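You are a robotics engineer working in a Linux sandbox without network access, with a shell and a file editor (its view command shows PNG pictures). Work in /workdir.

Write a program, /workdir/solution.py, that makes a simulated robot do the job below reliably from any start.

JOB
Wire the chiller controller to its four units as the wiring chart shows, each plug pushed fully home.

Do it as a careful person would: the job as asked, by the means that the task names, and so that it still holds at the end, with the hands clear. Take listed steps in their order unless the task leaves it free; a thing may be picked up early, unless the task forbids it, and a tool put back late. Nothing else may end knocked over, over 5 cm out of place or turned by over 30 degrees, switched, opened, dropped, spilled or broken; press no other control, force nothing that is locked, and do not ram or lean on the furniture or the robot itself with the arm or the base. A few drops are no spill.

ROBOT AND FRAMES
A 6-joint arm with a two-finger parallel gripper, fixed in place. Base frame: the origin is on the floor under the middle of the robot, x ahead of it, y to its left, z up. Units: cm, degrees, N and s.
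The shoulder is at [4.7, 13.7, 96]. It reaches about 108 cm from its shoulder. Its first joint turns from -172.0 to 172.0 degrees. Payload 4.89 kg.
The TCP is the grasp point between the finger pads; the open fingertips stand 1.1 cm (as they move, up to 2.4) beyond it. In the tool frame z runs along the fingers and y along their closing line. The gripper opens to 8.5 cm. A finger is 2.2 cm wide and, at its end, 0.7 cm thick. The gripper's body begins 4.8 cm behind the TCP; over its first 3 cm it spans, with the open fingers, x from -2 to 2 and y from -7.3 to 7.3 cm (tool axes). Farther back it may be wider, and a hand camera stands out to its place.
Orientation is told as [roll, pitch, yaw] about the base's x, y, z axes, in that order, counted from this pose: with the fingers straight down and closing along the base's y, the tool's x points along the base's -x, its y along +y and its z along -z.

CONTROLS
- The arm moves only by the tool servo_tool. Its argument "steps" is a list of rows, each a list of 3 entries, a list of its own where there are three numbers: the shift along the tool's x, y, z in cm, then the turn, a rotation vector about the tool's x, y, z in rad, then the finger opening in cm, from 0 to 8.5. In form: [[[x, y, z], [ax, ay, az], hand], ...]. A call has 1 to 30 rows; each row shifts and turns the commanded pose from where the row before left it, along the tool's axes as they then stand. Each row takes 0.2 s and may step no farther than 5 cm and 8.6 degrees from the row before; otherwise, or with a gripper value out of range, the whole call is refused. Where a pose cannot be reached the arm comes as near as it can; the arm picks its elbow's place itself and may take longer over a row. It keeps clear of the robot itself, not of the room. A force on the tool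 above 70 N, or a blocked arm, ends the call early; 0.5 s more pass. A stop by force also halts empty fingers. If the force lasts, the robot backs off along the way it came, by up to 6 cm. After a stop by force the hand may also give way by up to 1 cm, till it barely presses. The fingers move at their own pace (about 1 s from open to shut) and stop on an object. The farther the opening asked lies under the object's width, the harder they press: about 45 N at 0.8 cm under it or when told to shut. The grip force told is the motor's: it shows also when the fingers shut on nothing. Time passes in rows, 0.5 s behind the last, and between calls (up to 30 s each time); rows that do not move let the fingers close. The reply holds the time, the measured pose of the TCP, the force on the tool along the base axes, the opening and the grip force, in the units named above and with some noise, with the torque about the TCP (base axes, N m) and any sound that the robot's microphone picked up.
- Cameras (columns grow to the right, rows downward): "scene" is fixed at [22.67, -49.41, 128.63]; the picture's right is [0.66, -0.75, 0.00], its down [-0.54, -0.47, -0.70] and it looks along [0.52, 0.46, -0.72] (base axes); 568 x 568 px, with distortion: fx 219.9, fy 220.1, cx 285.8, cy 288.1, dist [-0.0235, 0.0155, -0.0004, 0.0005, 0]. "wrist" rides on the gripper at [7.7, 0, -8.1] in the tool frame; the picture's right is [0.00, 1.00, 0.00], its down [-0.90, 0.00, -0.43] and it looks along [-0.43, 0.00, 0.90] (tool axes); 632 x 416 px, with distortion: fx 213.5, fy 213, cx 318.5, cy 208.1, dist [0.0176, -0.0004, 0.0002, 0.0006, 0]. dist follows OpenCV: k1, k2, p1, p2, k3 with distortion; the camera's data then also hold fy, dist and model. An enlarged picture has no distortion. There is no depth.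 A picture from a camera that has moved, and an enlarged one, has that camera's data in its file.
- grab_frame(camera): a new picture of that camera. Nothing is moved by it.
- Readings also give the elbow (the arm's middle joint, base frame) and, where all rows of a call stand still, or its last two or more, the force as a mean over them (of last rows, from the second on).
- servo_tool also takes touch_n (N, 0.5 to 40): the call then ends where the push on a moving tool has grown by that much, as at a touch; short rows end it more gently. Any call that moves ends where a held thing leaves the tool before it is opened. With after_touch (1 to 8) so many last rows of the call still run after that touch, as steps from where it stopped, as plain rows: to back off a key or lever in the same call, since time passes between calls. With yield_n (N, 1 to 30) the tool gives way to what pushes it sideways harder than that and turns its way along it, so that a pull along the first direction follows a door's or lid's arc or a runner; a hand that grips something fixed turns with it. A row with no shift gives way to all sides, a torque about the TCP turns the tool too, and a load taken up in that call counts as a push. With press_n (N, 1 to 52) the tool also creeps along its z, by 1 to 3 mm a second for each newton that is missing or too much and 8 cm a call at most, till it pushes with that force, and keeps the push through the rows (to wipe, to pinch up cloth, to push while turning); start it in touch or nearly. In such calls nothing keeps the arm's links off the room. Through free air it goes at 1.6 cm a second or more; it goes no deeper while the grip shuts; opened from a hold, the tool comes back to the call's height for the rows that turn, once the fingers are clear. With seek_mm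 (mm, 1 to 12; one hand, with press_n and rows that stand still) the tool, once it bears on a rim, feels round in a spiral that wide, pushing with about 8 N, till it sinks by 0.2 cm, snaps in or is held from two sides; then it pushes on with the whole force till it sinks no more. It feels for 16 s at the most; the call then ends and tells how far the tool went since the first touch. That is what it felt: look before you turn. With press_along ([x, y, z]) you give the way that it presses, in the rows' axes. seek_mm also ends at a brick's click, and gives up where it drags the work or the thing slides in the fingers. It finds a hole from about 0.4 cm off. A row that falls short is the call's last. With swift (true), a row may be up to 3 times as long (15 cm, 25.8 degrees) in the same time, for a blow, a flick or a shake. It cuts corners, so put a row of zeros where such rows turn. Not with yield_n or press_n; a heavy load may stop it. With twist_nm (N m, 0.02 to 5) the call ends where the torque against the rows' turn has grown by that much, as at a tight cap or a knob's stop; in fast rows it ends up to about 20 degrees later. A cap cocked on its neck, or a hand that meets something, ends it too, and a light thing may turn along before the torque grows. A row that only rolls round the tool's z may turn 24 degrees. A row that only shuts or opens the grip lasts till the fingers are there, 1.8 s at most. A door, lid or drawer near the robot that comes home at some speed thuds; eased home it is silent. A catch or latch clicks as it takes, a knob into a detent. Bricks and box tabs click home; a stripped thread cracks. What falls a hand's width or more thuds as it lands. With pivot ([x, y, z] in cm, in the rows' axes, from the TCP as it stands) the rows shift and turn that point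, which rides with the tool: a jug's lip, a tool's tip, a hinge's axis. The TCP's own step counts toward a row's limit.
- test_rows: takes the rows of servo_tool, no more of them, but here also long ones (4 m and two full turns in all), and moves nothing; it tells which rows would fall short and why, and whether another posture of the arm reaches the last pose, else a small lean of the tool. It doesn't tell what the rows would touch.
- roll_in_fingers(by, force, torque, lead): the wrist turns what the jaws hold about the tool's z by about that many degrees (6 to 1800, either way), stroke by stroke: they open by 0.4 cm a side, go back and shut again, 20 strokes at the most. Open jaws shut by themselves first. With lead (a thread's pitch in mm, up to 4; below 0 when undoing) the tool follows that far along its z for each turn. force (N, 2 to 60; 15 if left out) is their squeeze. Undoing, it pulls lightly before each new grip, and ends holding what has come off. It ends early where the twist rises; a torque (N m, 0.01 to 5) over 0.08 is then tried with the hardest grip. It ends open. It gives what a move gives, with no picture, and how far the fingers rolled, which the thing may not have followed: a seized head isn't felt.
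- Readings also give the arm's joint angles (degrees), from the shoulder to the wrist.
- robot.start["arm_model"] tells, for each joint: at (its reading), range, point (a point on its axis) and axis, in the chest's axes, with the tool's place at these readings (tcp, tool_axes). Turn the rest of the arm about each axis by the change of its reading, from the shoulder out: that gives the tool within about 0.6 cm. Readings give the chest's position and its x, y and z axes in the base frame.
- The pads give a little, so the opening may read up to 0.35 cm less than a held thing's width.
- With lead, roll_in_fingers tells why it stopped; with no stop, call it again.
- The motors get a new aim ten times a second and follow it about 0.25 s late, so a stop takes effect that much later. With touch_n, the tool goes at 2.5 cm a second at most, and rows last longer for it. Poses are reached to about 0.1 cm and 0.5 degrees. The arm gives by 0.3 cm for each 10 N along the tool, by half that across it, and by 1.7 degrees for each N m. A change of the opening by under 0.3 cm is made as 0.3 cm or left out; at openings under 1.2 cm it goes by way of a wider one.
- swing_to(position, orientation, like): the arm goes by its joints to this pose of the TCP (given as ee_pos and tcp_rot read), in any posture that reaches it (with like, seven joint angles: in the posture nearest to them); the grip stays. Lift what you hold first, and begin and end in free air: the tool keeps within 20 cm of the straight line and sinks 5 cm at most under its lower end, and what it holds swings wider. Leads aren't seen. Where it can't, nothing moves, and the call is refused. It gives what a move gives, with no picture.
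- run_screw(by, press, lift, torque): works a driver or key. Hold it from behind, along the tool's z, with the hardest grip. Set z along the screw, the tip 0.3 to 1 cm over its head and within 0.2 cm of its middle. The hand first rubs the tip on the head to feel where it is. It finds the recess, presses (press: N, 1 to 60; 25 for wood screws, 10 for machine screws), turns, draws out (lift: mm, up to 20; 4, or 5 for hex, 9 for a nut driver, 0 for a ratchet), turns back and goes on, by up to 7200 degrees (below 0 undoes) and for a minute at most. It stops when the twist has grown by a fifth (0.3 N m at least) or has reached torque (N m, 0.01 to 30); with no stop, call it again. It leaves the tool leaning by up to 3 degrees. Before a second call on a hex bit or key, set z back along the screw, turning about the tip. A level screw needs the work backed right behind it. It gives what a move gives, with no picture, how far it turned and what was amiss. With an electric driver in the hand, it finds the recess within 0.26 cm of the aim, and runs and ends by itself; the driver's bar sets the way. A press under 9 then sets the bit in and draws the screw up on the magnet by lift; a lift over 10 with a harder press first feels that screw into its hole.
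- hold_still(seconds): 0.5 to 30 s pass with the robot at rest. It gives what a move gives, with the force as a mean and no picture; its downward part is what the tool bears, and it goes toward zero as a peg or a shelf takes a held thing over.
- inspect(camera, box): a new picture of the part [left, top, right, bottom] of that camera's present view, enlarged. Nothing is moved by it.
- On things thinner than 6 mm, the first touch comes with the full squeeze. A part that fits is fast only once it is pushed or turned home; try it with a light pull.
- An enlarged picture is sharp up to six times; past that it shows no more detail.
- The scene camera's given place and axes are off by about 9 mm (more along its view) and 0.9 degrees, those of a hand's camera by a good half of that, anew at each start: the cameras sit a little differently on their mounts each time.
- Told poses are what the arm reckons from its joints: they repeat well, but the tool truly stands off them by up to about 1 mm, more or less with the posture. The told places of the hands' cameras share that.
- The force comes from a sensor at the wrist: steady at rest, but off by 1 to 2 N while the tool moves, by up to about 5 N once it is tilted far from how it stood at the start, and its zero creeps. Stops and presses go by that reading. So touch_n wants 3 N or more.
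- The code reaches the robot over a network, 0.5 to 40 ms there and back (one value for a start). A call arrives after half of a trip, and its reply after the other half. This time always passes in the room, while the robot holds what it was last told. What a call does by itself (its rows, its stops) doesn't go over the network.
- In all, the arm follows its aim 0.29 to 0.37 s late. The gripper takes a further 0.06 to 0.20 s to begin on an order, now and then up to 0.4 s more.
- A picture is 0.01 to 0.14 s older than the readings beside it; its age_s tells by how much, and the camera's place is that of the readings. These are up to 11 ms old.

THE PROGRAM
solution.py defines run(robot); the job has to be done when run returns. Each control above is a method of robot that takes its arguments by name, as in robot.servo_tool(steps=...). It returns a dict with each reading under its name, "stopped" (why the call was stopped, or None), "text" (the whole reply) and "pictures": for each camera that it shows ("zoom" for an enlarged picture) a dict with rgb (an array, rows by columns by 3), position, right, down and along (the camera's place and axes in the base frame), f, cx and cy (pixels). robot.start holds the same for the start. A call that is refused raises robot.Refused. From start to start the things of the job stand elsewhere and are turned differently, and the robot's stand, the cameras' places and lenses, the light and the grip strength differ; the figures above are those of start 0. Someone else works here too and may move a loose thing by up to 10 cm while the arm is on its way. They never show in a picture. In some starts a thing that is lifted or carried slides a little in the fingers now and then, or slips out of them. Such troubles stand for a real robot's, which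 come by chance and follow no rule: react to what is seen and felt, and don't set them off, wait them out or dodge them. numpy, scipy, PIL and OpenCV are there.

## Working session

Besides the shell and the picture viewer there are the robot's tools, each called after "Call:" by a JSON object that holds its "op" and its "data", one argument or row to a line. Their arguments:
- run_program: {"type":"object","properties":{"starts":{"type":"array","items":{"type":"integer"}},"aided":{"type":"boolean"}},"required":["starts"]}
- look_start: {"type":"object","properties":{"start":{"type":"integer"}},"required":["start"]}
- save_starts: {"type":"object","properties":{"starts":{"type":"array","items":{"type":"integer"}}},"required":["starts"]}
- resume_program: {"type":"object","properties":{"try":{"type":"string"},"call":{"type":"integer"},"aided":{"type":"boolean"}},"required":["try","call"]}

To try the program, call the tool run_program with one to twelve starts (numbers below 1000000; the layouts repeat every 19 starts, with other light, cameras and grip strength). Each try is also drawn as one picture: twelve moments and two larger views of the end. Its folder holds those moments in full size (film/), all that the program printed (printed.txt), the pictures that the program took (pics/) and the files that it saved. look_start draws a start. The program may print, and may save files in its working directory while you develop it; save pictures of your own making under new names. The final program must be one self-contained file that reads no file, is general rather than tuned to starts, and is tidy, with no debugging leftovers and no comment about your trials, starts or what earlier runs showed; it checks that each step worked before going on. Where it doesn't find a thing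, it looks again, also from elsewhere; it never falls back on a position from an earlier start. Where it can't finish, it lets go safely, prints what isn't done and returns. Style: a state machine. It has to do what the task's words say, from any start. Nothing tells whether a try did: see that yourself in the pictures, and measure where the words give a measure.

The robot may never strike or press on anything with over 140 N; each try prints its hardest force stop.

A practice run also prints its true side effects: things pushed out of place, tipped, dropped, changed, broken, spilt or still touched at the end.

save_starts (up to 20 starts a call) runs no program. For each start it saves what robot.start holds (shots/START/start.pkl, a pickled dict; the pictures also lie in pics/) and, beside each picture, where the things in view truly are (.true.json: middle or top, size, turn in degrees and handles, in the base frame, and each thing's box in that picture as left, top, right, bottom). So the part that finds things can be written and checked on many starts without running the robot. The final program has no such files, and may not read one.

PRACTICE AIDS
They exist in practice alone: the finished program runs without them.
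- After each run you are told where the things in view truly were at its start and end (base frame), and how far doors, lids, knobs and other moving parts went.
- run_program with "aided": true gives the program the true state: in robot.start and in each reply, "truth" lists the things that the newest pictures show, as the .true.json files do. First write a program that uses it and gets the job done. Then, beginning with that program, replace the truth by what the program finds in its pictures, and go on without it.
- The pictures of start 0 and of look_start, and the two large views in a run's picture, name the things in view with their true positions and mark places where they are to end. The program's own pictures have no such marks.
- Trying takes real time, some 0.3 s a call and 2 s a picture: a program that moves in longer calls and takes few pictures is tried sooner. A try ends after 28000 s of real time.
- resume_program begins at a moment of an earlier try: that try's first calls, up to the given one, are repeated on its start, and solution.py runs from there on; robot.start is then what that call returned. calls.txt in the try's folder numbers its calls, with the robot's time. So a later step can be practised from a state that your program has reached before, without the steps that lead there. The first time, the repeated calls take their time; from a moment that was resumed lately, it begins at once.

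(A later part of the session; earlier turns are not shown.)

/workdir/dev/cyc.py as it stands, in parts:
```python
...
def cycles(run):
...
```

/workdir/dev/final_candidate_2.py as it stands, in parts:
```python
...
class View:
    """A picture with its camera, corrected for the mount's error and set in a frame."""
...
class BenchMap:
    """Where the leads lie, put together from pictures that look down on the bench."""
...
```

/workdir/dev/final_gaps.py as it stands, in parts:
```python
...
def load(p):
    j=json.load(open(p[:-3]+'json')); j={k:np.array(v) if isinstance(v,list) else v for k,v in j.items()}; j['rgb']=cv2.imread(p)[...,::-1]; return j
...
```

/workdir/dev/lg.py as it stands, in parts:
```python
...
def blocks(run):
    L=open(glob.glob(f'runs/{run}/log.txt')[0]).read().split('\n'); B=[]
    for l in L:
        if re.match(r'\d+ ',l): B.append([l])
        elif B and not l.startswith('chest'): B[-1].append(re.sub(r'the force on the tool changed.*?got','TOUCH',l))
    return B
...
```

```bash
cd /workdir && cat src/z_debug.py dev/final_gaps.py dev/ends.py dev/cyc.py dev/watch_a.py; ls dev
```

```text
import pickle, time, re
SHORT = []
np.set_printoptions(precision=2, suppress=True, linewidth=200)
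LOG = open('log.txt', 'w')
def log(*a):
    print(*a, file=LOG); LOG.flush()
PICS = []
Plug.tip = property(lambda self: self.at([BODY_HALF[0] + PIN_LENGTH, 0, 0]))
_look = Arm.look
def look(self, *a, **k):
    v = _look(self, *a, **k)
    PICS.append(dict(state=STATE[0], n=STATE[1], picture=v.picture, origin=self.origin, frame=self.frame, mount=self.mount, white=self.white, place=self.place, axes=self.axes))
    return v
Arm.look = look
STATE = ['', 0]
class Spy:
    def __init__(s, r): s._r = r; s.truth = None; s.calls = 0
    def __getattr__(s, k):
        f = getattr(s._r, k)
        if not callable(f) or k == 'Refused': return f
        def g(**kw):
            r = f(**kw); s.calls += 1
            if k in ('inspect', 'grab_frame') and 'truth' in r: s.truth = r['truth']
            if 'out of reach' in r['text']: log('   ! SHORT', STATE, re.search('out of reach.*', r['text'])[0][:170]); SHORT.append(STATE[0])
            if r.get('stopped') or r.get('heard'): log('   !', s.calls, r.get('stopped'), r.get('heard'), r.get('force'))
            if k == 'servo_tool' and STATE[0] in ('enter', 'push_home') or k == 'servo_tool' and STATE[0] == 'push_again' and s.w.held:
                w = s.w; a = w.arm; old = a.reading; a.reading = r
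                PEAK[0] = max(PEAK[0], -a.force[0])
                if r.get('heard'): PUSH.append(f'{PEAK[1]:.0f}')
                PEAK[1:] = [PEAK[0]]
                log('      gap %.2f' % w.gap(), 'F', a.force, 'yz', (w.held.moved(a.place, a.axes).tip - w.aimed.tip)[1:], 'w', a.width, r['text'][-160:] if 'seek_mm' in kw else ''); a.reading = old
            return r
        return g
def vs_truth(w, plug):
    T = w.robot.truth
    if not T: return ''
    T = T['things'] if isinstance(T, dict) else T
    a = w.arm; p = plug.at([-.13, 0, 0])
    c = [(a.frame.T @ (np.array(t['centre']) - a.origin), t) for t in T if t['name'] == plug.colour + ' plug']
    if not c: return 'none'
    q, t = min(c, key=lambda x: np.linalg.norm(x[0] - p))
    return f"err {p - q} yaw {wrapped(plug.yaw + bearing(a.frame[:, 0]) - t['yaw'] - 90):.0f} tilt {t['tilt']}"
def desc(p): return f"{p.colour[0]}({p.place[0]:.1f},{p.place[1]:.1f},{p.place[2]:.2f}|{p.yaw:.0f},{p.pitch:.0f})"
_fit = fit_plug
def fit_plug(views, guess, spread, *a, **k):
    p, c = _fit(views, guess, spread, *a, **k)
    if STATE[0] not in ('survey', 'study', 'check'):
        d = p.relative_to(guess.place, guess.axes)
        log('   fit', desc(p), 'conf %.2f' % c, 'd', d.place, np.degrees(Rotation.from_matrix(d.axes).as_rotvec()).round(1), vs_truth(W[0], p))
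    if STATE[0] == 'check' and guess.place[0] > -1.9: CHK.append(f'{p.place[0] - guess.place[0]:.2f}/{c:.1f}')
    return p, c
_rest = fit_resting_plug
def fit_resting_plug(views, lying):
    p, c = _rest(views, lying)
    log('   rest', desc(p), 'conf %.2f' % c, 'roll %.0f' % np.degrees(np.arcsin(p.axes[2, 1])), vs_truth(W[0], p))
    return p, c
W = []; CHK = []; PUSH = []; PEAK = [0]
def wrap_state(name):
    f = getattr(Wiring, name)
    def g(self):
        STATE[0] = name; STATE[1] += 1
        if name == 'enter': PEAK[:] = [0, 0]
        log(STATE[1], name, 'call', self.robot.calls, 't', self.arm.reading.get('clock'))
        nxt = f(self)
        if name == 'choose': log('   loose', ' '.join(desc(p) for p in self.loose)); log('   ->', self.plug and desc(self.plug), self.target and self.target.place, self.spot and desc(self.spot), 'course', None if self.course is None else self.course[:, :2].round(0).astype(int).tolist())
        if name == 'study' and nxt.__name__ != 'rise': log('   ', desc(self.grasp.plug), self.grasp.style)
        if name in ('carry', 'hoist', 'lay_out'): log('   F', self.arm.force, 'off', self.arm.place - self.arm.goal)
        if name == 'aim' and self.held: log('   socket seen', self.aimed.place - self.target.plug().place)
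        if name == 'read_chart': log('   ', [(s.colour, s.place.round(2).tolist()) for s in self.sockets])
        return nxt
    g.__name__ = name
    setattr(Wiring, name, g)
for name in 'find_controller calibrate find_units read_chart choose pick_up close_fingers rise carry lost_plug put_down aim enter push_home release check study pull_out pinch survey lay_down give_up_plug hoist lay_out turn_round push_again'.split():
    if hasattr(Wiring, name): wrap_state(name)
_grip = Arm.grip
def grip(self, o):
    _grip(self, o)
    if o == 0: log('   width', self.width, self.reading['gripper_force'], 'F', self.force, 'off', self.place - self.goal)
Arm.grip = grip
_setback = Wiring.setback
def setback(self, what, allowed):
    log('   SETBACK', what); _setback(self, what, allowed)
Wiring.setback = setback
def run(robot):
    spy = Spy(robot); w = Wiring(spy); spy.w = w; W.append(w); t = time.process_time()
    try:
        w.run()
    finally:
        pickle.dump(PICS, open('pics.pkl', 'wb'))
        print('CHECK', ' '.join(CHK)); print('PUSH', ' '.join(PUSH))
        print('SUMMARY filled', sum(s.filled for s in w.sockets), dict(w.setbacks), 'short', SHORT, 'cpu', round(time.process_time() - t))
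import os; os.environ['OMP_NUM_THREADS']=os.environ['OPENBLAS_NUM_THREADS']='1'
import sys,glob,json,types,importlib.util,numpy as np,cv2
cv2.setNumThreads(1)
spec=importlib.util.spec_from_file_location('S','/workdir/dev/final_candidate_2.py'); S=importlib.util.module_from_spec(spec); spec.loader.exec_module(S)
UP,LEFT,AHEAD=S.UP,S.LEFT,S.AHEAD
def load(p):
    j=json.load(open(p[:-3]+'json')); j={k:np.array(v) if isinstance(v,list) else v for k,v in j.items()}; j['rgb']=cv2.imread(p)[...,::-1]; return j
def face(view,img,p,port,dx=0,dy=0):
    mid,hw,hh=(2.1,1.3,1.5) if port else (2.65,3.2,1.9)
    f=view.sample(img,S.plane_grid(p+mid*UP+dx*AHEAD+dy*LEFT,-LEFT,-UP,hw,hh,0.06))
    f=cv2.GaussianBlur(f,(0,0),0.7,sigmaY=2.7); f-=f.mean(axis=0,keepdims=True); return f/np.linalg.norm(f)
for r in sorted(glob.glob('runs/'+sys.argv[1])):
    Z=sorted(glob.glob(r+'/pics/*zoom*.png'),key=lambda p:int(p.split('/')[-1].split('_')[0]))
    queue=[load(p) for p in [r+'/pics/002_wrist.png']+Z[:22]]
    w0=load(r+'/pics/000_wrist.png')
    robot=types.SimpleNamespace(start=dict(pictures=dict(wrist=w0,scene=load(r+'/pics/000_scene.png')),width=8.5,ee_pos=[50,0,100],tcp_rot=[0,0,0]))
    w=S.Wiring(robot); w.travel=lambda *a:None; w.arm.look=lambda *a:w.arm.view(queue.pop(0)); w.arm.grip=lambda o:None
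    try:
        w.find_controller(); w.calibrate(); w.find_units(); w.read_chart()
    except Exception as e: print(r,'replay failed',repr(e)); continue
    out={}
    for p in Z[-8:]:
        v=w.arm.view(load(p)); c=v.meet(S.PICTURE_SIZE/2,2,3.0)[0]
        i=int(np.argmin([abs(s.place[1]-c[1]) for s in w.sockets])); s=w.sockets[i]; ref=w.head_on_view(i)
        pick=lambda u:u.rgb.min(axis=2) if s.is_port else u.rgb.max(axis=2)
        t=face(ref,pick(ref),s.place,s.is_port); img=pick(v)
        best=max(((face(v,img,s.place,s.is_port,dx,dy)*t).sum(),dx) for dx in np.arange(-.14,.141,.01) for dy in np.arange(-.15,.151,.05))
        plug,_=S.fit_plug([v],s.plug(),S.SEATED_SPREAD)
        out[i]=10*(s.plug().place[0]-plug.place[0]+best[1]-(0.045 if s.is_port else 0.025))
    print(r[5:],'mm over flush:',' '.join(f'{out[i]:+.1f}' for i in sorted(out)),flush=True)
import sys,glob,cv2,numpy as np
rows=[]
for r in sorted(glob.glob('runs/'+sys.argv[1])):
    f=sorted(glob.glob(r+'/pics/*zoom*.png'),key=lambda p:int(p.split('/')[-1].split('_')[0]))[-8:]
    ims=[]
    for p in f:
        im=cv2.imread(p); h,w=im.shape[:2]
        ims.append(cv2.resize(im[h//2-int(.36*h):h//2+int(.36*h),w//2-int(.40*h):w//2+int(.40*h)],(180,162),interpolation=cv2.INTER_AREA))
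    row=np.hstack(ims); cv2.putText(row,r[-4:],(2,14),0,.5,(0,0,0),2); rows.append(row)
cv2.imwrite('/tmp/ends.png',np.vstack(rows))
"""cyc.py run... : one line per survey cycle"""
import sys,re; sys.path.insert(0,'dev')
from lg import blocks
def cycles(run):
    out=[];cur=None
    for b in blocks(run):
        n,name=b[0].split()[:2]
        if name=='survey': cur=[n]; out.append(cur)
        if cur is None: cur=[n]; out.append(cur)
        txt='\n'.join(b[1:])
        if name=='choose':
            m=re.search(r'-> (\S+) (\[.*?\]|None) (\S+) course (.*)',txt)
            if m: cur.append(re.sub(r',\d\.\d\d\|','|',m[1])+('>S%.0f'%float(m[2].strip('[]').split()[1]) if m[2]!='None' else '>'+'aside')+('' if m[4]=='None' else m[4].replace(' ','').replace('],[',' ').strip('[]').join('{}')))
        elif name in('pinch','pull_out','give_up_plug','lost_plug','push_again','turn_round'): cur.append(name.upper())
        if name=='study':
            m=re.search(r"'lean': (\d+), 'twist': (\S+), 'floor': (\S+), 'opening': (\d\.\d)",txt)
            if m and m.groups()!=('20','0','0.2','3.2'): cur.append('g'+'/'.join(m.groups()))
        if name=='study':
            m=re.search(r'rest \S+,(\S+)\|\S+,(\S+)\) conf (\S+)',txt)
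            if m and (float(m[1])>1.1 or abs(float(m[2]))>6 or float(m[3])<.6): cur.append(f'z{m[1]}/p{m[2]}/c{m[3]}')
        if name=='survey' and len(out)>1 and len(out[-2])==1 and out[-2][0]!='1': cur.append('RESURVEY')
        if name=='aim':
            m=re.search(r'conf (\S+) d \[(.*?)\] \[(.*?)\]',txt)
            if m:
                d=[float(x) for x in m[2].split()]; r=[float(x) for x in m[3].split()]
                if float(m[1])<.75 or max(map(abs,d))>.25 or max(map(abs,r))>3.5: cur.append(f'aim[{m[1]} {d} {r}]')
        for l in b[1:]:
            if 'SETBACK' in l and 'laid clear' not in l: cur.append('!'+l.split('SETBACK ')[1][:26])
            if l.startswith('   !') and 'snap' not in l and name not in('lay_down',): cur.append(f"{name}:{'TOUCH' if 'TOUCH' in l else l.split(None,2)[2][:60]}")
            if l.startswith('   width') and name=='pick_up' and abs(float(l.split()[1])-1.6)>.04: cur.append('w'+l.split()[1])
    return out
if __name__=='__main__':
    odd='-o' in sys.argv
    for run in sys.argv[1:]:
        if run=='-o': continue
        C=cycles(run); print('==',run,len(C),'cycles')
        for c in C:
            if len(c)>(2 if odd else 1) and not (odd and len(c)==3 and c[2][0] in 'gw'): print('  ',' '.join(c))


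_rise = Wiring.rise
def rise(self):
    nxt = _rise(self)
    s = self.sockets[3]
    if s.filled:
        STATE[0] = 'study'
        home = s.plug(); view = self.look_down(home.place, home.place, 6)
        p, c = _fit([view], home, SEATED_SPREAD)
        T = self.robot.truth; T = T['things'] if isinstance(T, dict) else T
        a = self.arm
        t = min((t for t in T if t['name'] == 'red plug'), key=lambda t: np.linalg.norm(a.frame.T @ (np.array(t['centre']) - a.origin) - home.place))
        log('   WATCH gap %.3f y %.3f yaw %.1f' % (home.place[0] - p.place[0], p.place[1] - home.place[1], p.yaw), t['centre'], t['yaw'], t['tilt'], t.get('foot_top_z'))
    return nxt
Wiring.rise = rise
aimstat.py
base.py
build.sh
cal0.py
cuts.py
cyc.py
ends.py
exp1.py
final_candidate_1.py
final_candidate_2.py
final_gaps.py
frames.pkl
frames.py
gaps.py
geo.py
hue.py
hue2.py
ik.py
inhand.py
inject_a.py
inject_b.py
inject_c.py
inject_d.py
inject_e.py
lg.py
mont.py
multi.py
nearik.py
nearsim.py
plugdim.py
rounds.py
scan_courses.py
see.py
sol_013.py
t1.py
t2.py
tops.py
watch_a.py
wide.py
```

```bash
cd /workdir && python3 dev/cyc.py 033_start7607 033_start163 033_start186 033_start5012; cat dev/lg.py; ls runs | wc -l; ls runs | cut -c1-3 | uniq -c | tr '\n' ' '
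```

```text
== 033_start7607 22 cycles
   5 b(-5.3,-8.3|-23,0)>aside{-9,50 -29,38 -6,38}
   13 g(-14.2,5.1|20,0)>aside{-21,20 -29,-2 -14,-19}
   21 r(-8.2,-29.0|2,0)>S-7{-7,12 -24,-3 -2,-7} aim[0.79 [-0.01, 0.02, -0.02] [0.1, -3.6, -0.3]]
   32 r(-8.0,8.5|25,0)>S18
   42 g(-14.0,-19.1|-49,-0)>S-2{-7,-26 -23,-10 -2,-2}
   53 g(-8.8,-23.3|-47,1)>S-30 w1.73
   63 b(-8.8,46.3|27,-1)>aside{-7,-37 -29,-29 -7,-21}
   71 y(-6.8,34.7|10,-0)>S7{-7,-12 -24,3 -2,7}
   82 y(-5.7,-8.2|-24,-0)>S-18 g20/12/0.55/3.2 z1.33/p-23/c1.00 pick_up:TOUCH !the fingers don't get to a
   87 y(-5.7,-8.2|-24,-0)>S-18 g10/38/0.08/3.5 z1.29/p-23/c1.00 PINCH PULL_OUT pull_out:TOUCH
   93 y(-4.6,-6.7|3,-0)>S-18 g25/38/0.08/3.5 PINCH PULL_OUT pull_out:TOUCH
   99 y(-4.6,-6.5|2,-0)>S-18 g25/38/0.08/3.5 z0.93/p-8/c0.72 PINCH PULL_OUT pull_out:TOUCH
   105 y(-4.5,-7.2|-13,-1)>S-18 g10/-20/0.08/2.9 z1.08/p-9/c0.62 PINCH PULL_OUT pull_out:TOUCH
   111 y(-4.5,-8.0|-26,-0)>S-18 g10/20/0.08/2.9 z1.08/p-10/c0.82 PINCH PULL_OUT pull_out:TOUCH pull_out:TOUCH
   117 y(-4.6,-7.2|-18,-1)>S-18 g10/38/0.08/3.5 z1.00/p-9/c0.71 PINCH PULL_OUT pull_out:TOUCH
   123 y(-4.5,-6.2|-6,0)>S-18 g10/38/0.08/3.5 z1.03/p-10/c0.75 PINCH PULL_OUT pull_out:TOUCH
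   129 y(-4.6,-6.2|-6,-0)>S-18 g25/-20/0.08/2.9 z1.09/p-12/c0.79 PINCH pinch:TOUCH PULL_OUT
   135 y(-5.4,-15.0|-40,0)>S-18 z1.08/p-8/c0.97
   145 b(-7.8,-32.8|-10,0)>S2{-7,26 -23,10 -2,2}
   156 b(-6.2,21.8|43,0)>S30
   166 b(-6.2,21.9|43,0)>aside
== 033_start163 14 cycles
   5 b(-9.2,-5.0|-24,0)>aside{-7,33 -29,41 -7,49}
   13 g(-4.8,6.8|-16,0)>aside{-9,-38 -29,-26 -25,-4}
   21 r(-3.4,-18.8|2,-0)>S-7{-7,18 -23,1 -2,-7} lay_out:TOUCH !the plugs can't be carried GIVE_UP_PLUG
   30 r(-7.6,14.9|48,0)>S-7{-7,18 -23,1 -2,-7} w1.67
   41 r(-9.5,15.2|70,0)>S18
   51 y(-8.4,21.1|9,0)>S7{-7,-12 -24,3 -2,7} lay_out:TOUCH !the plugs can't be carried GIVE_UP_PLUG
   60 y(-6.3,7.7|33,0)>S7{-7,-12 -24,3 -2,7}
   71 y(-7.7,-9.2|-42,1)>S-18 w1.71
   81 g(-9.0,-34.6|-35,0)>S-2{-7,-26 -23,-10 -2,-2}
   92 g(-9.4,-23.5|-48,0)>S-30 w1.67
   102 b(-9.5,33.3|-30,0)>S2{-7,26 -23,10 -2,2} w1.67
   113 b(-6.4,24.4|35,0)>S30
   123 b(-6.3,24.4|35,-0)>aside
== 033_start186 15 cycles
   5 b(-8.6,-10.5|1,0)>aside{-7,38 -29,46 -6,50}
   13 g(-5.2,9.8|-81,0)>aside{-7,-31 -29,-39 -18,-19} g10/38/0.08/3.5 PINCH PULL_OUT
   19 g(-5.7,11.9|-68,0)>aside{-7,-31 -29,-39 -18,-19} g27/12/0.2/3.2
   27 g(-10.2,-31.4|-2,0)>aside{-7,-31 -29,-39 -18,-19}
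   35 g(-12.0,-30.6|26,0)>aside{-7,-31 -29,-39 -18,-19}
   43 r(-7.1,-20.4|-25,0)>S-7{-7,12 -24,-3 -2,-7}
   54 r(-7.1,9.6|39,0)>S18 w1.73
   64 y(-10.2,31.0|-22,0)>S7{-7,-12 -24,3 -2,7}
   75 y(-7.8,-8.2|-23,0)>S-18 g20/0/0.2/2.5
   85 g(-7.2,-27.6|34,0)>S-2{-7,-26 -23,-10 -2,-2} aim[0.74 [0.2, -0.1, -0.04] [-0.4, -0.6, 0.2]]
   96 g(-8.3,-25.4|-49,0)>S-30 w1.68
   106 b(-6.9,49.5|24,-1)>S2{-7,26 -23,10 -2,2}
   117 b(-7.3,25.7|37,0)>S30
   127 b(-7.2,25.8|37,-0)>aside
== 033_start5012 15 cycles
   5 b(-8.5,-10.6|1,0)>aside{-7,38 -29,46 -6,50}
   13 g(-4.1,7.1|-91,-1)>aside{-6,-35 -29,-39 -11,-24} g25/38/0.08/3.5 z2.11/p-15/c0.92 PINCH PULL_OUT
   19 g(-8.9,17.5|-44,0)>aside{-7,-31 -29,-39 -18,-19}
   27 y(-13.0,26.0|-20,1)>aside{-14,31 -29,14 -18,-6}
   35 b(-7.0,49.3|25,-1)>S2{-7,26 -23,10 -2,2}
   46 b(-7.0,26.0|37,0)>S30
   56 g(-11.3,-31.1|23,0)>aside{-7,49 -29,41 -7,33}
   64 r(-6.9,-20.4|-25,0)>S-7{-7,23 -21,5 -2,-7}
   75 r(-7.4,19.7|51,0)>S18 w1.68
   85 y(-17.7,-6.3|-60,-0)>S7{-7,-12 -24,3 -2,7}
   96 y(-7.5,-8.9|-41,1)>S-18 w1.72
   106 g(-9.6,46.6|13,-0)>S-2{-7,-26 -23,-10 -2,-2} aim[0.73 [0.08, 0.06, -0.03] [-0.3, -2.1, -0.1]]
   117 g(-7.1,-22.9|-27,0)>S-30 aim[0.61 [0.09, 0.04, -0.02] [-0.4, -0.4, -0.3]]
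   127 g(-7.0,-22.8|-27,-0)>aside
"""lg.py run from to : states of a run's log"""
import re,sys,glob
def blocks(run):
    L=open(glob.glob(f'runs/{run}/log.txt')[0]).read().split('\n'); B=[]
    for l in L:
        if re.match(r'\d+ ',l): B.append([l])
        elif B and not l.startswith('chest'): B[-1].append(re.sub(r'the force on the tool changed.*?got','TOUCH',l))
    return B
if __name__=='__main__':
    B=blocks(sys.argv[1])
    for b in B[int(sys.argv[2])-1:int(sys.argv[3])]: print('\n'.join(l[:190] for l in b))
170
      1 002       1 003       1 004       1 005       1 006       2 007       9 008       1 009       4 010       1 011       6 012       8 013       2 014       6 015       8 016       8 017      10 018      10 019       8 020      10 021       6 022       6 023      10 024      10 025       1 026       4 027       5 028       6 029       8 030       2 031      10 032       4 033 
```

```bash
cd /workdir && python3 dev/final_gaps.py '032_*' ; for r in runs/03[013]_* runs/029_*; do echo $r $(grep -h CHECK $r/printed.txt); done
```

```text
032_start7600 mm over flush: -0.1 -0.2 -0.1 +0.1 -0.0 +0.1 +0.1 -0.3
032_start7601 mm over flush: -0.1 +0.1 -0.1 +0.0 +0.1 -0.1 -0.1 +0.0
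032_start7602 mm over flush: +0.0 -0.0 +0.0 -0.0 -0.1 -0.1 +0.3 -0.1
032_start7603 mm over flush: +0.2 +0.1 +0.0 +0.0 -0.4 -0.0 -0.0 +0.0
032_start7604 mm over flush: +0.2 -0.0 +0.1 +0.3 -0.1 -0.0 +0.0 -0.0
032_start7605 mm over flush: -0.1 +0.0 -0.0 -0.0 -0.0 +0.2 +0.0 +0.1
032_start7606 mm over flush: +0.0 +0.1 -0.0 -0.1 -0.0 -0.1 -0.1 -0.0
032_start7607 mm over flush: +0.1 -0.1 +0.1 +0.9 -0.0 -0.1 -0.0 -0.0
032_start7608 mm over flush: -0.1 +0.0 +0.1 -0.0 +0.1 +0.1 +0.1 +0.5
032_start7609 mm over flush: +0.3 +0.0 +0.1 +0.1 +0.0 -0.1 -0.0 -0.0
runs/030_start171 CHECK -0.01/0.7 -0.00/1.0 0.01/1.0 0.02/1.0 0.01/1.0 -0.04/0.7 0.01/1.0 0.01/1.0
runs/030_start174 CHECK 0.05/0.7 0.06/1.0 0.02/1.0 0.02/1.0 0.02/1.0 0.01/1.0 0.01/1.0 0.03/1.0
runs/030_start176 CHECK 0.03/0.8 0.05/1.0 0.02/1.0 0.01/1.0 0.02/1.0 -0.01/1.0 0.04/0.7 0.07/1.0
runs/030_start177 CHECK 0.03/1.0 0.01/0.7 0.01/1.0 0.02/1.0 0.01/1.0 0.01/1.0 0.04/1.0 0.00/1.0
runs/030_start182 CHECK 0.03/1.0 -0.00/1.0 -0.04/1.0 -0.01/1.0 -0.03/0.8 -0.01/1.0 -0.02/0.7 -0.04/1.0
runs/030_start184 CHECK 0.02/1.0 0.03/0.7 0.04/0.7 0.01/0.8 0.03/1.0 0.02/1.0 0.07/1.0 0.04/1.0
runs/030_start186 CHECK -0.03/1.0 -0.03/0.9 -0.06/1.0 -0.03/1.0 -0.05/1.0 -0.03/1.0 -0.01/1.0 -0.04/0.9
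runs/030_start190 CHECK 0.01/1.0 -0.02/1.0 0.00/1.0 0.00/1.0 -0.00/1.0 -0.00/0.7 0.00/1.0 -0.01/1.0
runs/031_start209 CHECK 0.04/0.7 0.02/1.0 -0.05/1.0 -0.02/1.0 0.00/1.0 -0.02/1.0 0.03/1.0 0.01/1.0
runs/031_start213 CHECK 0.07/0.9 0.07/1.0 -0.06/0.9 0.03/1.0 0.02/1.0 0.03/1.0 0.05/1.0 0.06/1.0
runs/033_start163 CHECK 0.06/1.0 0.03/1.0 0.04/1.0 0.03/0.7 -0.02/1.0 0.01/0.7 0.01/1.0 0.03/1.0
runs/033_start186 CHECK -0.02/1.0 -0.04/0.9 -0.03/1.0 -0.04/1.0 -0.04/1.0 -0.06/1.0 -0.03/1.0 -0.03/1.0
runs/033_start5012 CHECK -0.00/1.0 -0.00/0.7 -0.00/1.0 -0.00/1.0 0.01/1.0 0.02/0.9 0.02/0.9 0.02/1.0
runs/033_start7607 CHECK 0.04/1.0 0.07/1.0 0.01/1.0 0.02/1.0 -0.04/0.9 -0.06/1.0 0.02/1.0 0.02/1.0
runs/029_start0
runs/029_start11
runs/029_start13
runs/029_start15
runs/029_start3
runs/029_start5
```

```bash
cd /workdir && cat > dev/landing.py <<'EOF'
"""planned course vs where the free plug was found"""
import sys,re,glob,collections,numpy as np; sys.path.insert(0,'dev')
from cyc import cycles
D=collections.defaultdict(list)
for r in sorted(glob.glob('runs/'+sys.argv[1]+'/log.txt')):
    run=r.split('/')[1]
    try: C=cycles(run)
    except Exception as e: continue
    for a,b in zip(C,C[1:]):
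        if len(a)<2 or len(b)<2: continue
        m=re.match(r'(\w)\(.*\)>S(-?\d+)\{(.*)\}',a[1]); n=re.match(r'(\w)\((.*?),(.*?)\|(.*?),.*\)>S(-?\d+)$',b[1])
        if m and n and m[1]==n[1]:
            D[m[1],m[2],m[3]].append((float(n[2]),float(n[3]),float(n[4]),' '.join(b[2:]),run))
for k in sorted(D):
    v=np.array([x[:3] for x in D[k]])
    print(k,len(v),'mean',v.mean(0).round(1),'sd',v.std(0).round(1),'x max',v[:,0].max(), 'odd',sum(bool(re.search('PINCH|TOUCH|!|z',x[3])) for x in D[k]))
    if '-v' in sys.argv:
        for x in D[k]:
            if re.search('PINCH|TOUCH|!|z',x[3]): print('      ',x)
EOF
python3 dev/landing.py '0[123]*' -v | tail -90
```

```text
('b', '2', '-11,23 -24,4 -2,2') 2 mean [-10.9  19.2  37.5] sd [0.2 0.1 0.5] x max -10.7 odd 0
('b', '2', '-7,13 -24,-2 -2,2') 2 mean [-7.6 13.  40.5] sd [ 0.5  0.8 15.5] x max -7.1 odd 1
       (-7.1, 12.3, 25.0, '!the wiring takes too many ', '023_start148')
('b', '2', '-7,24 -24,8 -2,2') 1 mean [-8.9 20.4 33. ] sd [0. 0. 0.] x max -8.9 odd 0
('b', '2', '-7,26 -23,10 -2,2') 69 mean [-7.4 25.2 43.9] sd [0.6 1.2 7.6] x max -6.2 odd 9
       (-7.6, 25.6, 40.0, 'LOST_PLUG !the plugs keep slipping ou', '021_start130')
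       (-8.1, 26.5, 58.0, 'w1.72 LOST_PLUG !the plugs keep slipping ou', '021_start132')
       (-7.8, 24.2, 52.0, 'g10/0/0.08/2.2 PINCH PULL_OUT', '021_start134')
       (-8.2, 26.4, 57.0, 'w1.68 carry:None thud [2.2, -0.4, 0.5] LOST_PLUG !the plugs keep slipping ou', '021_start136')
       (-6.2, 23.8, 38.0, '!the wiring takes too many ', '023_start144')
       (-6.9, 25.6, 45.0, '!the wiring takes too many ', '023_start145')
       (-8.1, 25.8, 42.0, '!the wiring takes too many ', '023_start146')
       (-7.0, 26.0, 39.0, '!the wiring takes too many ', '023_start147')
       (-7.2, 26.1, 40.0, '!the wiring takes too many ', '023_start149')
('b', '2', '-7,31 -21,14 -2,2') 1 mean [-7.1 30.3 48. ] sd [0. 0. 0.] x max -7.1 odd 0
('b', '2', '-8,30 -22,12 -2,2') 1 mean [-7.5 29.2 48. ] sd [0. 0. 0.] x max -7.5 odd 0
('g', '-2', '-7,-13 -24,2 -2,-2') 6 mean [ -7.4 -11.5 -54.5] sd [ 1.8  1.3 37.8] x max -4.3 odd 2
       (-9.0, -10.6, -127.0, 'z1.54/p-28/c0.95 w1.73 aim[0.86 [-0.18, 0.02, -0.09] [0.2, 3.6, -0.2]]', '017_start13')
       (-9.0, -11.5, -49.0, '!the wiring takes too many  w1.68 aim[0.58 [0.13, 0.13, -0.02] [-0.0, 0.7, 0.0]]', '023_start146')
('g', '-2', '-7,-15 -24,0 -2,-2') 1 mean [ -8.4 -12.5 -61. ] sd [0. 0. 0.] x max -8.4 odd 0
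('g', '-2', '-7,-26 -23,-10 -2,-2') 68 mean [ -8.  -23.4 -45.2] sd [ 0.9  1.4 14.5] x max -5.1 odd 8
       (-5.8, -26.8, -20.0, 'z0.94/p7/c1.00', '018_start105')
       (-8.2, -23.2, -36.0, 'LOST_PLUG !the plugs keep slipping ou', '021_start132')
       (-6.5, -23.0, -27.0, 'carry:None thud [0.8, -0.1, -0.8] LOST_PLUG !the plugs keep slipping ou', '021_start133')
       (-7.5, -22.6, -33.0, '!the wiring takes too many ', '023_start144')
       (-5.1, -27.0, -35.0, '!the wiring takes too many ', '023_start145')
       (-7.8, -25.6, -40.0, '!the wiring takes too many  w1.68', '023_start147')
       (-7.4, -22.2, -38.0, '!the wiring takes too many  aim[0.70 [0.1, -0.08, -0.07] [-0.3, -1.7, -0.1]]', '023_start148')
       (-8.1, -23.0, -47.0, '!the wiring takes too many  w1.68 aim[0.73 [0.09, -0.06, -0.08] [-0.3, -0.3, 0.3]]', '023_start149')
('r', '-7', '-11,8 -24,-11 -2,-7') 2 mean [-11.7   4.8  49. ] sd [ 0.6  0.4 17. ] x max -11.1 odd 0
('r', '-7', '-12,26 -21,5 -2,-7') 1 mean [-9.6 24.  60. ] sd [0. 0. 0.] x max -9.6 odd 1
       (-9.6, 24.0, 60.0, 'g20/-22/0.55/3.2 z2.15/p7/c0.92 w1.69 aim[0.87 [0.0, 0.03, 0.03] [-1.3, -5.8, -0.1]]', '015_start1')
('r', '-7', '-13,11 -24,-9 -2,-7') 1 mean [-12.1   9.2  57. ] sd [0. 0. 0.] x max -12.1 odd 0
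('r', '-7', '-13,9 -24,-11 -2,-7') 1 mean [-12.6   5.4  39. ] sd [0. 0. 0.] x max -12.6 odd 0
('r', '-7', '-18,20 -24,-3 -2,-7') 1 mean [-17.4  16.4  77. ] sd [0. 0. 0.] x max -17.4 odd 0
('r', '-7', '-20,14 -24,-9 -2,-7') 1 mean [-19.4  10.7  83. ] sd [0. 0. 0.] x max -19.4 odd 0
('r', '-7', '-7,10 -24,-5 -2,-7') 4 mean [-8.4  8.  59.5] sd [0.1 0.  0.5] x max -8.3 odd 1
       (-8.4, 7.9, 59.0, '!the wiring takes too many ', '023_start149')
('r', '-7', '-7,12 -24,-3 -2,-7') 20 mean [-8.2  9.8 46.6] sd [ 0.7  1.  16.2] x max -7.1 odd 3
       (-7.4, 9.5, 42.0, '!the wiring takes too many  w1.72', '023_start144')
       (-9.5, 10.7, 65.0, '!the wiring takes too many ', '023_start146')
       (-8.4, 10.1, 49.0, '!the wiring takes too many  z1.06/p-7/c0.97', '023_start147')
('r', '-7', '-7,16 -24,-1 -2,-7') 6 mean [-8.3 13.1 41.3] sd [ 0.4  1.  10.3] x max -7.8 odd 1
       (-8.0, 12.0, 32.0, '!the wiring takes too many ', '023_start148')
('r', '-7', '-7,18 -23,1 -2,-7') 15 mean [-7.7 14.9 43.6] sd [0.6 1.1 9. ] x max -6.7 odd 0
('r', '-7', '-7,23 -21,5 -2,-7') 9 mean [-7.1 19.1 51.3] sd [0.5 0.7 4.2] x max -5.7 odd 0
('r', '-7', '-7,4 -24,-11 -2,-7') 8 mean [-8.   1.1 24.2] sd [ 0.3  0.5 11.7] x max -7.5 odd 1
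       (-8.0, 0.8, 19.0, '!the wiring takes too many ', '023_start145')
('r', '-7', '-7,6 -24,-9 -2,-7') 1 mean [-8.1  3.2 30. ] sd [0. 0. 0.] x max -8.1 odd 0
('r', '-7', '-8,21 -22,3 -2,-7') 4 mean [-8.3 17.1 42.5] sd [0.1 0.2 6.1] x max -8.1 odd 0
('r', '-7', '-8,6 -24,-11 -2,-7') 1 mean [-6.7  5.1 34. ] sd [0. 0. 0.] x max -6.7 odd 1
       (-6.7, 5.1, 34.0, 'g20/0/0.2/2.5 z1.08/p-12/c1.00', '016_start7')
('y', '7', '-14,-10 -24,11 -2,7') 3 mean [-14.1  -5.9 -59.7] sd [0.5 0.2 2.1] x max -13.6 odd 0
('y', '7', '-26,-12 -24,11 -2,7') 1 mean [-23.5  -9.1 -82. ] sd [0. 0. 0.] x max -23.5 odd 0
('y', '7', '-26,-14 -24,9 -2,7') 1 mean [ -25.2   -9.5 -101. ] sd [0. 0. 0.] x max -25.2 odd 0
('y', '7', '-7,-10 -24,5 -2,7') 5 mean [ -7.8  -6.3 -34.2] sd [0.2 0.1 9.6] x max -7.5 odd 1
       (-7.5, -6.3, -40.0, 'w1.68 LOST_PLUG !the plugs keep slipping ou', '021_start132')
('y', '7', '-7,-12 -24,3 -2,7') 31 mean [ -7.5  -8.3 -26.1] sd [ 0.7  0.4 13.6] x max -5.7 odd 11
       (-6.3, -8.1, -22.0, "g20/0/0.55/3.2 z1.16/p-13/c0.97 pick_up:TOUCH !the fingers don't get to a", '018_start102')
       (-7.4, -8.7, -40.0, "g33/0/0.2/2.5 w1.68 !the plugs don't go home GIVE_UP_PLUG", '018_start105')
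       (-7.7, -7.6, -18.0, 'g20/0/0.55/3.2 carry:TOUCH !the leads keep snagging GIVE_UP_PLUG', '018_start106')
       (-7.4, -8.2, -20.0, 'LOST_PLUG !the plugs keep slipping ou', '021_start128')
       (-7.5, -8.2, -21.0, 'g20/0/0.2/2.5 carry:None thud [1.1, 0.2, 0.8] LOST_PLUG !the plugs keep slipping ou', '021_start129')
       (-7.8, -8.1, -19.0, '!the wiring takes too many  g20/0/0.2/2.5', '023_start144')
       (-6.8, -8.2, -17.0, '!the wiring takes too many ', '023_start147')
       (-7.8, -8.2, -21.0, '!the wiring takes too many  g20/0/0.55/3.2', '023_start148')
       (-7.0, -7.6, -18.0, "g20/0/0.55/3.2 carry:TOUCH !the plugs can't be carried GIVE_UP_PLUG", '027_start163')
       (-6.2, -8.2, -17.0, "g20/0/0.55/3.2 pick_up:TOUCH !the fingers don't get to a", '031_start213')
       (-5.7, -8.2, -24.0, "g20/12/0.55/3.2 z1.33/p-23/c1.00 pick_up:TOUCH !the fingers don't get to a", '033_start7607')
('y', '7', '-7,-16 -24,1 -2,7') 2 mean [ -7.9 -12.2 -39.5] sd [ 0.7  0.8 10.5] x max -7.2 odd 1
       (-8.6, -13.0, -50.0, 'z1.26/p-16/c0.93 w1.68', '031_start209')
('y', '7', '-7,-18 -23,-1 -2,7') 21 mean [ -7.5 -14.  -37.7] sd [ 1.4  1.5 11.3] x max -5.5 odd 7
       (-7.2, -14.2, -42.0, 'z1.33/p-14/c0.96 w1.73', '016_start0')
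       (-6.2, -13.1, -28.0, 'z1.14/p-11/c0.96', '017_start12')
       (-5.7, -13.5, -32.0, 'z1.07/p-8/c0.96', '018_start104')
       (-8.3, -12.5, -23.0, 'LOST_PLUG !the plugs keep slipping ou', '021_start131')
       (-7.8, -13.9, -39.0, '!the wiring takes too many  w1.72', '023_start145')
       (-7.5, -13.2, -30.0, '!the wiring takes too many ', '023_start149')
       (-5.5, -13.1, -27.0, 'z1.12/p-11/c1.00', '027_start164')
('y', '7', '-7,-23 -21,-5 -2,7') 2 mean [ -6.8 -19.6 -43. ] sd [ 0.8  0.1 10. ] x max -6.0 odd 0
('y', '7', '-7,-4 -24,11 -2,7') 2 mean [ -8.4  -1.9 -52.5] sd [0.  0.1 0.5] x max -8.4 odd 0
('y', '7', '-7,-6 -24,9 -2,7') 2 mean [ -8.1  -1.9 -14.5] sd [0.  0.1 1.5] x max -8.1 odd 0
('y', '7', '-8,-12 -24,5 -2,7') 1 mean [ -8.8  -7.1 -22. ] sd [0. 0. 0.] x max -8.8 odd 0
('y', '7', '-8,-21 -22,-3 -2,7') 1 mean [ -9.  -17.7 -54. ] sd [0. 0. 0.] x max -9.0 odd 0
```

View /workdir/start0/pics/000_wrist.png

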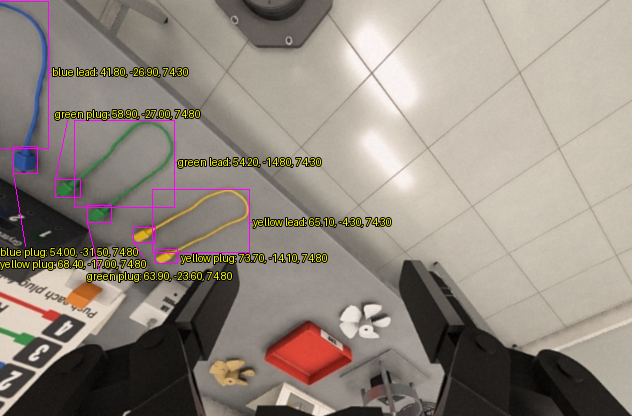

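```bash
cd /workdir && cat dev/scan_courses.py dev/base.py | head -120; cat src/b_view.py | head -90
```

```text
"""Wire the chiller controller to its four units as the wiring chart shows.

The hand camera finds the controller, is calibrated on its ports, and reads the
chart and the units' labels. Then the leads are wired one by one. A lead is lifted
clear by one plug and laid down again on top of everything else, that plug going
into its port; then the other plug goes into its unit. Leads that would end up
under a fitted cable are laid aside first. At the end every plug is looked at.

Once the controller is found, everything is in the bench frame: the origin is on
the bench under the middle of the controller's front, x runs into the sockets,
y to the left and z up. Lengths are in cm, forces in N and angles in degrees.
"""
import itertools
from collections import Counter
from contextlib import suppress
from functools import cache, cached_property

import cv2
import numpy as np
from scipy.optimize import least_squares, linear_sum_assignment
from scipy.spatial.transform import Rotation

AHEAD, LEFT, UP = np.eye(3)

# The arm, and the hand in the tool frame.
ARM_LENGTH = 95.0
FOLDED_LENGTH = 36.0
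SHOULDER_ROOM = 25.0
STAND_FRONT = 15.0
REACH_RESERVE = 3.0
WRIST_LENGTH = 22.0
CAMERA_PLACE = np.array([7.7, 0.0, -8.1])
CAMERA_SIGHT = np.array([-0.43, 0.0, 0.903])
PICTURE_SIZE = np.array([632, 416])
FINGER_ROW = 235
WIDE_OPEN = 8.5
FINGER_LENGTH = 2.4
WRIST_TURN = 140.0
GIVE = 0.03

# The equipment.
ROUGH_BENCH_HEIGHT = 75.0
REACH = 115.0
CONTROLLER_SIZE = np.array([8.0, 19.0, 9.6])
UNIT_SIZE = np.array([7.5, 8.0, 8.0])
UNIT_FITTING_HEIGHT = 17.0
CHART_BLOCK = (9.0, 25.0), (-22.0, 22.0), 27.0
LAYING_AREA = (-27.0, -6.5), (-39.0, 50.0)
NEAREST_LAYING = 45.0
PORT_PITCH = 4.4
SOCKET_HEIGHT = 3.0
HUE_BANDS = {"red": (-14, 13), "yellow": (39, 68), "green": (110, 165), "blue": (208, 238)}

# A plug, about the middle of its body, with x towards the pin.
BODY_HALF = np.array([1.5, 0.8, 0.85])
BODY_ROUNDING = 0.3
PIN_LENGTH = 0.95
CONE_LENGTH = 1.2
CONE_RADII = (0.48, 0.3)

# A lead. It keeps a bend in its middle, so that it lies as a V of two legs.
CABLE_LENGTH = 42.0
LEG_LENGTH = 23.0
SLACK_SPAN = 27.0

# How far a plug may be from a guess, along and about its own axes.
LYING_SPREAD = (0.6, 0.6, 0.03, 1.0, 1.0, 15.0)
RESTING_SPREAD = (0.5, 0.5, 0.5, 12.0, 15.0, 10.0)
SETTLED_SPREAD = (0.2, 0.2, 0.03, 2.0, 1.0, 3.0)
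HELD_SPREAD = (0.15, 0.15, 0.08, 1.0, 3.0, 1.5)
SEATED_SPREAD = (0.5, 0.1, 0.03, 5.0, 1.0, 2.0)

# Carrying and pushing.
CARRY_LANE = -10.0
CARRY_HEIGHT = 13.0
HOIST_HEIGHT = 52.0
HOIST_PITCH = 45.0
HANG_BACK = 6.5
STANDOFF = 1.8
SNAG_FORCE = 6.0
HARDEST_PUSH = 46.0
WIDEST_SEATED_GAP = 0.13
MOST_MOVES = 100


class Trouble(Exception):
    """The job cannot go on."""


def turned(yaw=0.0, pitch=0.0, roll=0.0):
    """Axes turned left by yaw, nose up by pitch and about their x by roll."""
    return Rotation.from_euler("xyz", [roll, -pitch, yaw], degrees=True).as_matrix()


def hand_axes(yaw=0.0, lean=0.0):
    """Tool axes with the fingers down, the camera facing yaw and the hand leaning back."""
    return turned(yaw, lean) @ np.diag([-1.0, 1.0, -1.0])


def bearing(vector):
    return float(np.degrees(np.arctan2(vector[1], vector[0])))


def heading_to(angles):
    """Level unit vectors for bearings."""
    angles = np.radians(angles)
    return np.stack([np.cos(angles), np.sin(angles), np.zeros_like(angles)], axis=-1)


def wrapped(angle):
    return (angle + 180.0) % 360.0 - 180.0


def disc(diameter):
    size = int(round(diameter)) | 1
    return cv2.getStructuringElement(cv2.MORPH_ELLIPSE, (size, size))


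class View:
    """A picture with its camera, corrected for the mount's error and set in a frame."""

class View:
    """A picture with its camera, corrected for the mount's error and set in a frame."""

    def __init__(self, picture, origin=np.zeros(3), frame=np.eye(3), mount=np.zeros(6), white=np.ones(3)):
        told = np.column_stack([picture[key] for key in ("right", "down", "along")])
        told = frame.T @ Rotation.from_matrix(told).as_matrix()
        self.picture = picture
        self.eye = frame.T @ (picture["position"] - origin) + told @ mount[:3]
        self.axes = told @ Rotation.from_rotvec(mount[3:]).as_matrix()
        self.focal = np.array([picture["f"], picture.get("fy", picture["f"])])
        self.centre = np.array([picture["cx"], picture["cy"]])
        self.dist = np.array(picture.get("dist", np.zeros(5)), float)
        self.white = white

    @cached_property
    def rgb(self):
        return (self.picture["rgb"] / self.white).astype(np.float32)

    @cached_property
    def grey(self):
        return self.rgb.mean(axis=2)

    def project(self, points):
        local = (np.asarray(points) - self.eye) @ self.axes
        depth = np.maximum(local[..., 2], 1e-3)
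        x, y = np.clip(local[..., 0] / depth, -2.5, 2.5), np.clip(local[..., 1] / depth, -2.5, 2.5)
        k1, k2, p1, p2, _ = self.dist
        r = x * x + y * y
        gain = 1 + k1 * r + k2 * r * r
        bent = (x * gain + 2 * p1 * x * y + p2 * (r + 2 * x * x),
                y * gain + 2 * p2 * x * y + p1 * (r + 2 * y * y))
        return np.stack(bent, axis=-1) * self.focal + self.centre

    def meet(self, pixels, axis, level):
        """Where the pixels' rays meet the plane on which the given coordinate equals level."""
        flat = (np.reshape(pixels, (-1, 1, 2)) - self.centre) / self.focal
        flat = cv2.undistortPoints(flat, np.eye(3), self.dist).reshape(-1, 2)
        rays = np.column_stack([flat, np.ones(len(flat))]) @ self.axes.T
        runs = (level - self.eye[axis]) / rays[:, axis]
        return self.eye + rays * np.where(runs > 0, runs, 1e4)[:, None]

    def sample(self, image, points, outside=0.0):
        return sampled(image, self.project(points), outside)

    def shows(self, point, margin=12):
        pixel = self.project(point)
        return bool(np.all(pixel > margin) and np.all(pixel < PICTURE_SIZE - margin))

    def colour_masks(self, least, slack=0):
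        """For each lead's colour, where it shows with at least that saturation; slack widens the hues."""
        hue, saturation, value = cv2.split(cv2.cvtColor(cv2.GaussianBlur(self.rgb, (0, 0), 0.6), cv2.COLOR_RGB2HSV))
        hue = (hue + 30) % 360 - 30
        vivid = (saturation > least) & (saturation * value > 22)
        return {colour: (vivid & (hue > low - slack) & (hue < high + slack)).astype(np.float32)
                for colour, (low, high) in HUE_BANDS.items()}

    @cached_property
    def masks(self):
        return self.colour_masks(0.36)

    @cached_property
    def vividness(self):
        """For each colour, a picture of how strongly it shows."""
        masks = self.colour_masks(0.3)
        anything, chroma = sum(masks.values()), np.ptp(self.rgb, axis=2)
        return {colour: cv2.GaussianBlur(chroma * cv2.dilate(mask, disc(5)) * (anything == mask), (0, 0), 0.8)
                for colour, mask in masks.items()}


def sampled(image, pixels, outside=0.0):
    pixels = pixels.astype(np.float32)
    return cv2.remap(image, pixels[..., 0], pixels[..., 1], cv2.INTER_LINEAR, borderValue=outside)


def plane_grid(middle, across, down, half_width, half_height, step):
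    """Points of a plane, laid out like the pixels of a picture."""
    columns, rows = (np.arange(-round(half / step), round(half / step) + 1) * step
                     for half in (half_width, half_height))
    return middle + columns[None, :, None] * across + rows[:, None, None] * down


def white_of(picture):
    """The colour that grey things have in this camera."""
    pixels = picture["rgb"].reshape(-1, 3).astype(float)
    top = pixels.max(axis=1)
    greys = pixels[(np.ptp(pixels, axis=1) < 0.25 * top) & (top > 50) & (top < 245)]
    return np.median(greys / greys.mean(axis=1, keepdims=True), axis=0) if len(greys) else np.ones(3)
```

```bash
cd /workdir && grep -v '^$' dev/scan_courses.py | tail -45; nproc
```

```text
            self.push()
        return self.release
    def withdraw(self):
        """Put down what is in the hand, and take the hand clear."""
        with suppress(Trouble, self.robot.Refused):
            if self.held:
                self.give_up_plug()
                self.lay_down()
        if self.held:
            self.let_go(self.grasp.opening)
        if self.blocks:
            self.lift_hand()
    def report(self):
        if not any(socket.colour for socket in self.sockets):
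            print("Not done: none of the leads is wired")
        for socket in self.sockets:
            if socket.colour and (socket.stands_off or not socket.filled):
                print("Not done:", socket, "isn't fully home" if socket.filled else "isn't in")
def run(robot):
    Wiring(robot).run()
FRAMES = [([53.12, 17.83, 103.64], [61.2, -34.3, 74.0]), ([47.0, -10.77, 107.66], [75.3, -34.4, 74.0]), ([53.87, -5.6, 110.6], [68.2, -41.6, 74.0]), ([54.23, -11.42, 101.85], [78.8, -37.9, 74.0]), ([42.46, -18.54, 105.66], [71.8, -30.8, 74.1]), ([42.58, -36.06, 105.56], [61.2, -41.5, 74.0]), ([47.33, -27.43, 109.34], [68.1, -48.5, 74.0]), ([58.44, -16.12, 102.24], [68.3, -34.3, 74.1]), ([42.18, -44.29, 109.28], [71.7, -44.9, 73.9]), ([53.66, 16.15, 105.51], [68.2, -41.5, 74.1]), ([36.65, -27.86, 106.82], [68.3, -34.4, 74.0]), ([57.78, 3.03, 107.02], [68.3, -27.3, 74.0]), ([57.05, 20.69, 109.56], [71.9, -30.9, 74.1]), ([42.03, 17.91, 102.89], [79.0, -30.7, 74.0]), ([56.06, 2.89, 109.65], [68.2, -41.4, 74.0]), ([54.81, -11.77, 110.12], [64.6, -44.9, 73.9]), ([42.45, -43.46, 104.38], [71.7, -30.8, 73.9]), ([16.99, -47.68, 107.24], [64.8, -37.8, 74.1]), ([50.42, -21.57, 104.14], [78.8, -30.8, 74.0])]
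import re, pickle
def run(robot):
    t = [x for x in robot.start['truth']] if isinstance(robot.start['truth'], list) else robot.start['truth']['things']
    cam = np.array(robot.start['ee_pos'])
    o = min(FRAMES, key=lambda f: np.linalg.norm(cam - f[0]))[1]
    w = Wiring(robot); arm = w.arm; arm.set_frame(np.array(o), -45)
    print('base', arm.base.round(1))
    p = Plug('red', np.array([0, 0, .85]), np.eye(3)); w.grasp = g = Grasp(p); w.held = p.relative_to(g.place, g.axes)
    arm.reach(*w.pose_over(np.array([-10., -5, 0]), HOIST_HEIGHT))
    w.carry_along = lambda poses, then: poses
    bench = BenchMap.__new__(BenchMap); bench.base = arm.base
    rng = np.random.default_rng(1); out = []
    while len(out) < 250:
        bend = np.array([rng.choice([-29., -26]), rng.choice(np.arange(-39, 50, 2.5)), 0]); h = rng.choice(np.arange(-100, 101, 10.), 2)
        free, end = bend + LEG_LENGTH * heading_to(h)
        if abs(h[0] - h[1]) <= 20 or bench.astray(free) > 1 or bench.astray(end, ARM_LENGTH + 6) > 1: continue
        w.course = np.array([free, bend, end]); w.target = None; w.spot = Plug('red', end + .85 * UP, turned(h[1]))
        poses = w.lay_out() + [w.pose_for(w.spot)]
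        rows = [r for r, _, _ in arm.rows_through(poses, 400, 400)]
        t = robot.test_rows(steps=rows)['text']
        m = re.search(r'would fall short: row.*', t)
        out.append((w.course, h, m and m[0]))
        if m: print(w.course[:, :2].round().astype(int).tolist(), h, m[0][18:130])
    print('failed', sum(bool(x[2]) for x in out), 'of', len(out))
2
```

```bash
cd /workdir && cat > dev/replay_courses.py <<'EOF'
"""dump the bench maps of all course_to choices"""
import os; os.environ['OMP_NUM_THREADS']=os.environ['OPENBLAS_NUM_THREADS']='1'
import sys,re,glob,pickle,importlib.util,numpy as np,cv2; sys.path.insert(0,'dev')
from lg import blocks
spec=importlib.util.spec_from_file_location('S','/workdir/dev/final_candidate_2.py'); S=importlib.util.module_from_spec(spec); spec.loader.exec_module(S)
NAMES={c[0]:c for c in S.HUE_BANDS}; out=[]
for r in sorted(glob.glob('runs/0[23]*/pics.pkl')):
    run=r.split('/')[1]
    if run[:3]<'019': continue
    try: P=pickle.load(open(r,'rb')); B=blocks(run)
    except Exception as e: continue
    socks=None; filled=set()
    for b in B:
        n,name=b[0].split()[:2]; txt='\n'.join(b[1:])
        if name=='read_chart':
            socks=[(c,np.array([float(x) for x in p.split(',')])) for c,p in re.findall(r"\('(\w+)', \[(.*?)\]\)",open(f'runs/{run}/log.txt').read().split('read_chart')[-1].split('\n')[1])]
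        if name=='choose':
            m=re.search(r'-> (\w)\S+ (\[.*?\]) None course (\[.*\])',txt)
            if not m or not socks: continue
            col=NAMES[m[1]]; loose=sorted({NAMES[c] for c in re.findall(r' (\w)\(',re.search('loose(.*)',txt)[1])})
            V=[p for p in P if p['state']=='survey' and p['n']==int(n)-1]
            if len(V)!=4: continue
            views=[S.View(p['picture'],p['origin'],p['frame'],p['mount'],p['white']) for p in V]
            base=V[0]['frame'].T@(np.array([0,0,96.])-V[0]['origin'])
            bm=S.BenchMap(views,base); port,unit=[p for c,p in socks if c==col]
            out.append(dict(run=run,n=int(n),colour=col,loose=loose,port=port,unit=unit,base=base,leads=bm.leads,old=eval(m[3])))
pickle.dump(out,open('dev/courses.pkl','wb')); print(len(out))
EOF
time python3 dev/replay_courses.py
```

```text
160
real	0m18.116s
user	0m12.938s
sys	0m2.982s
```

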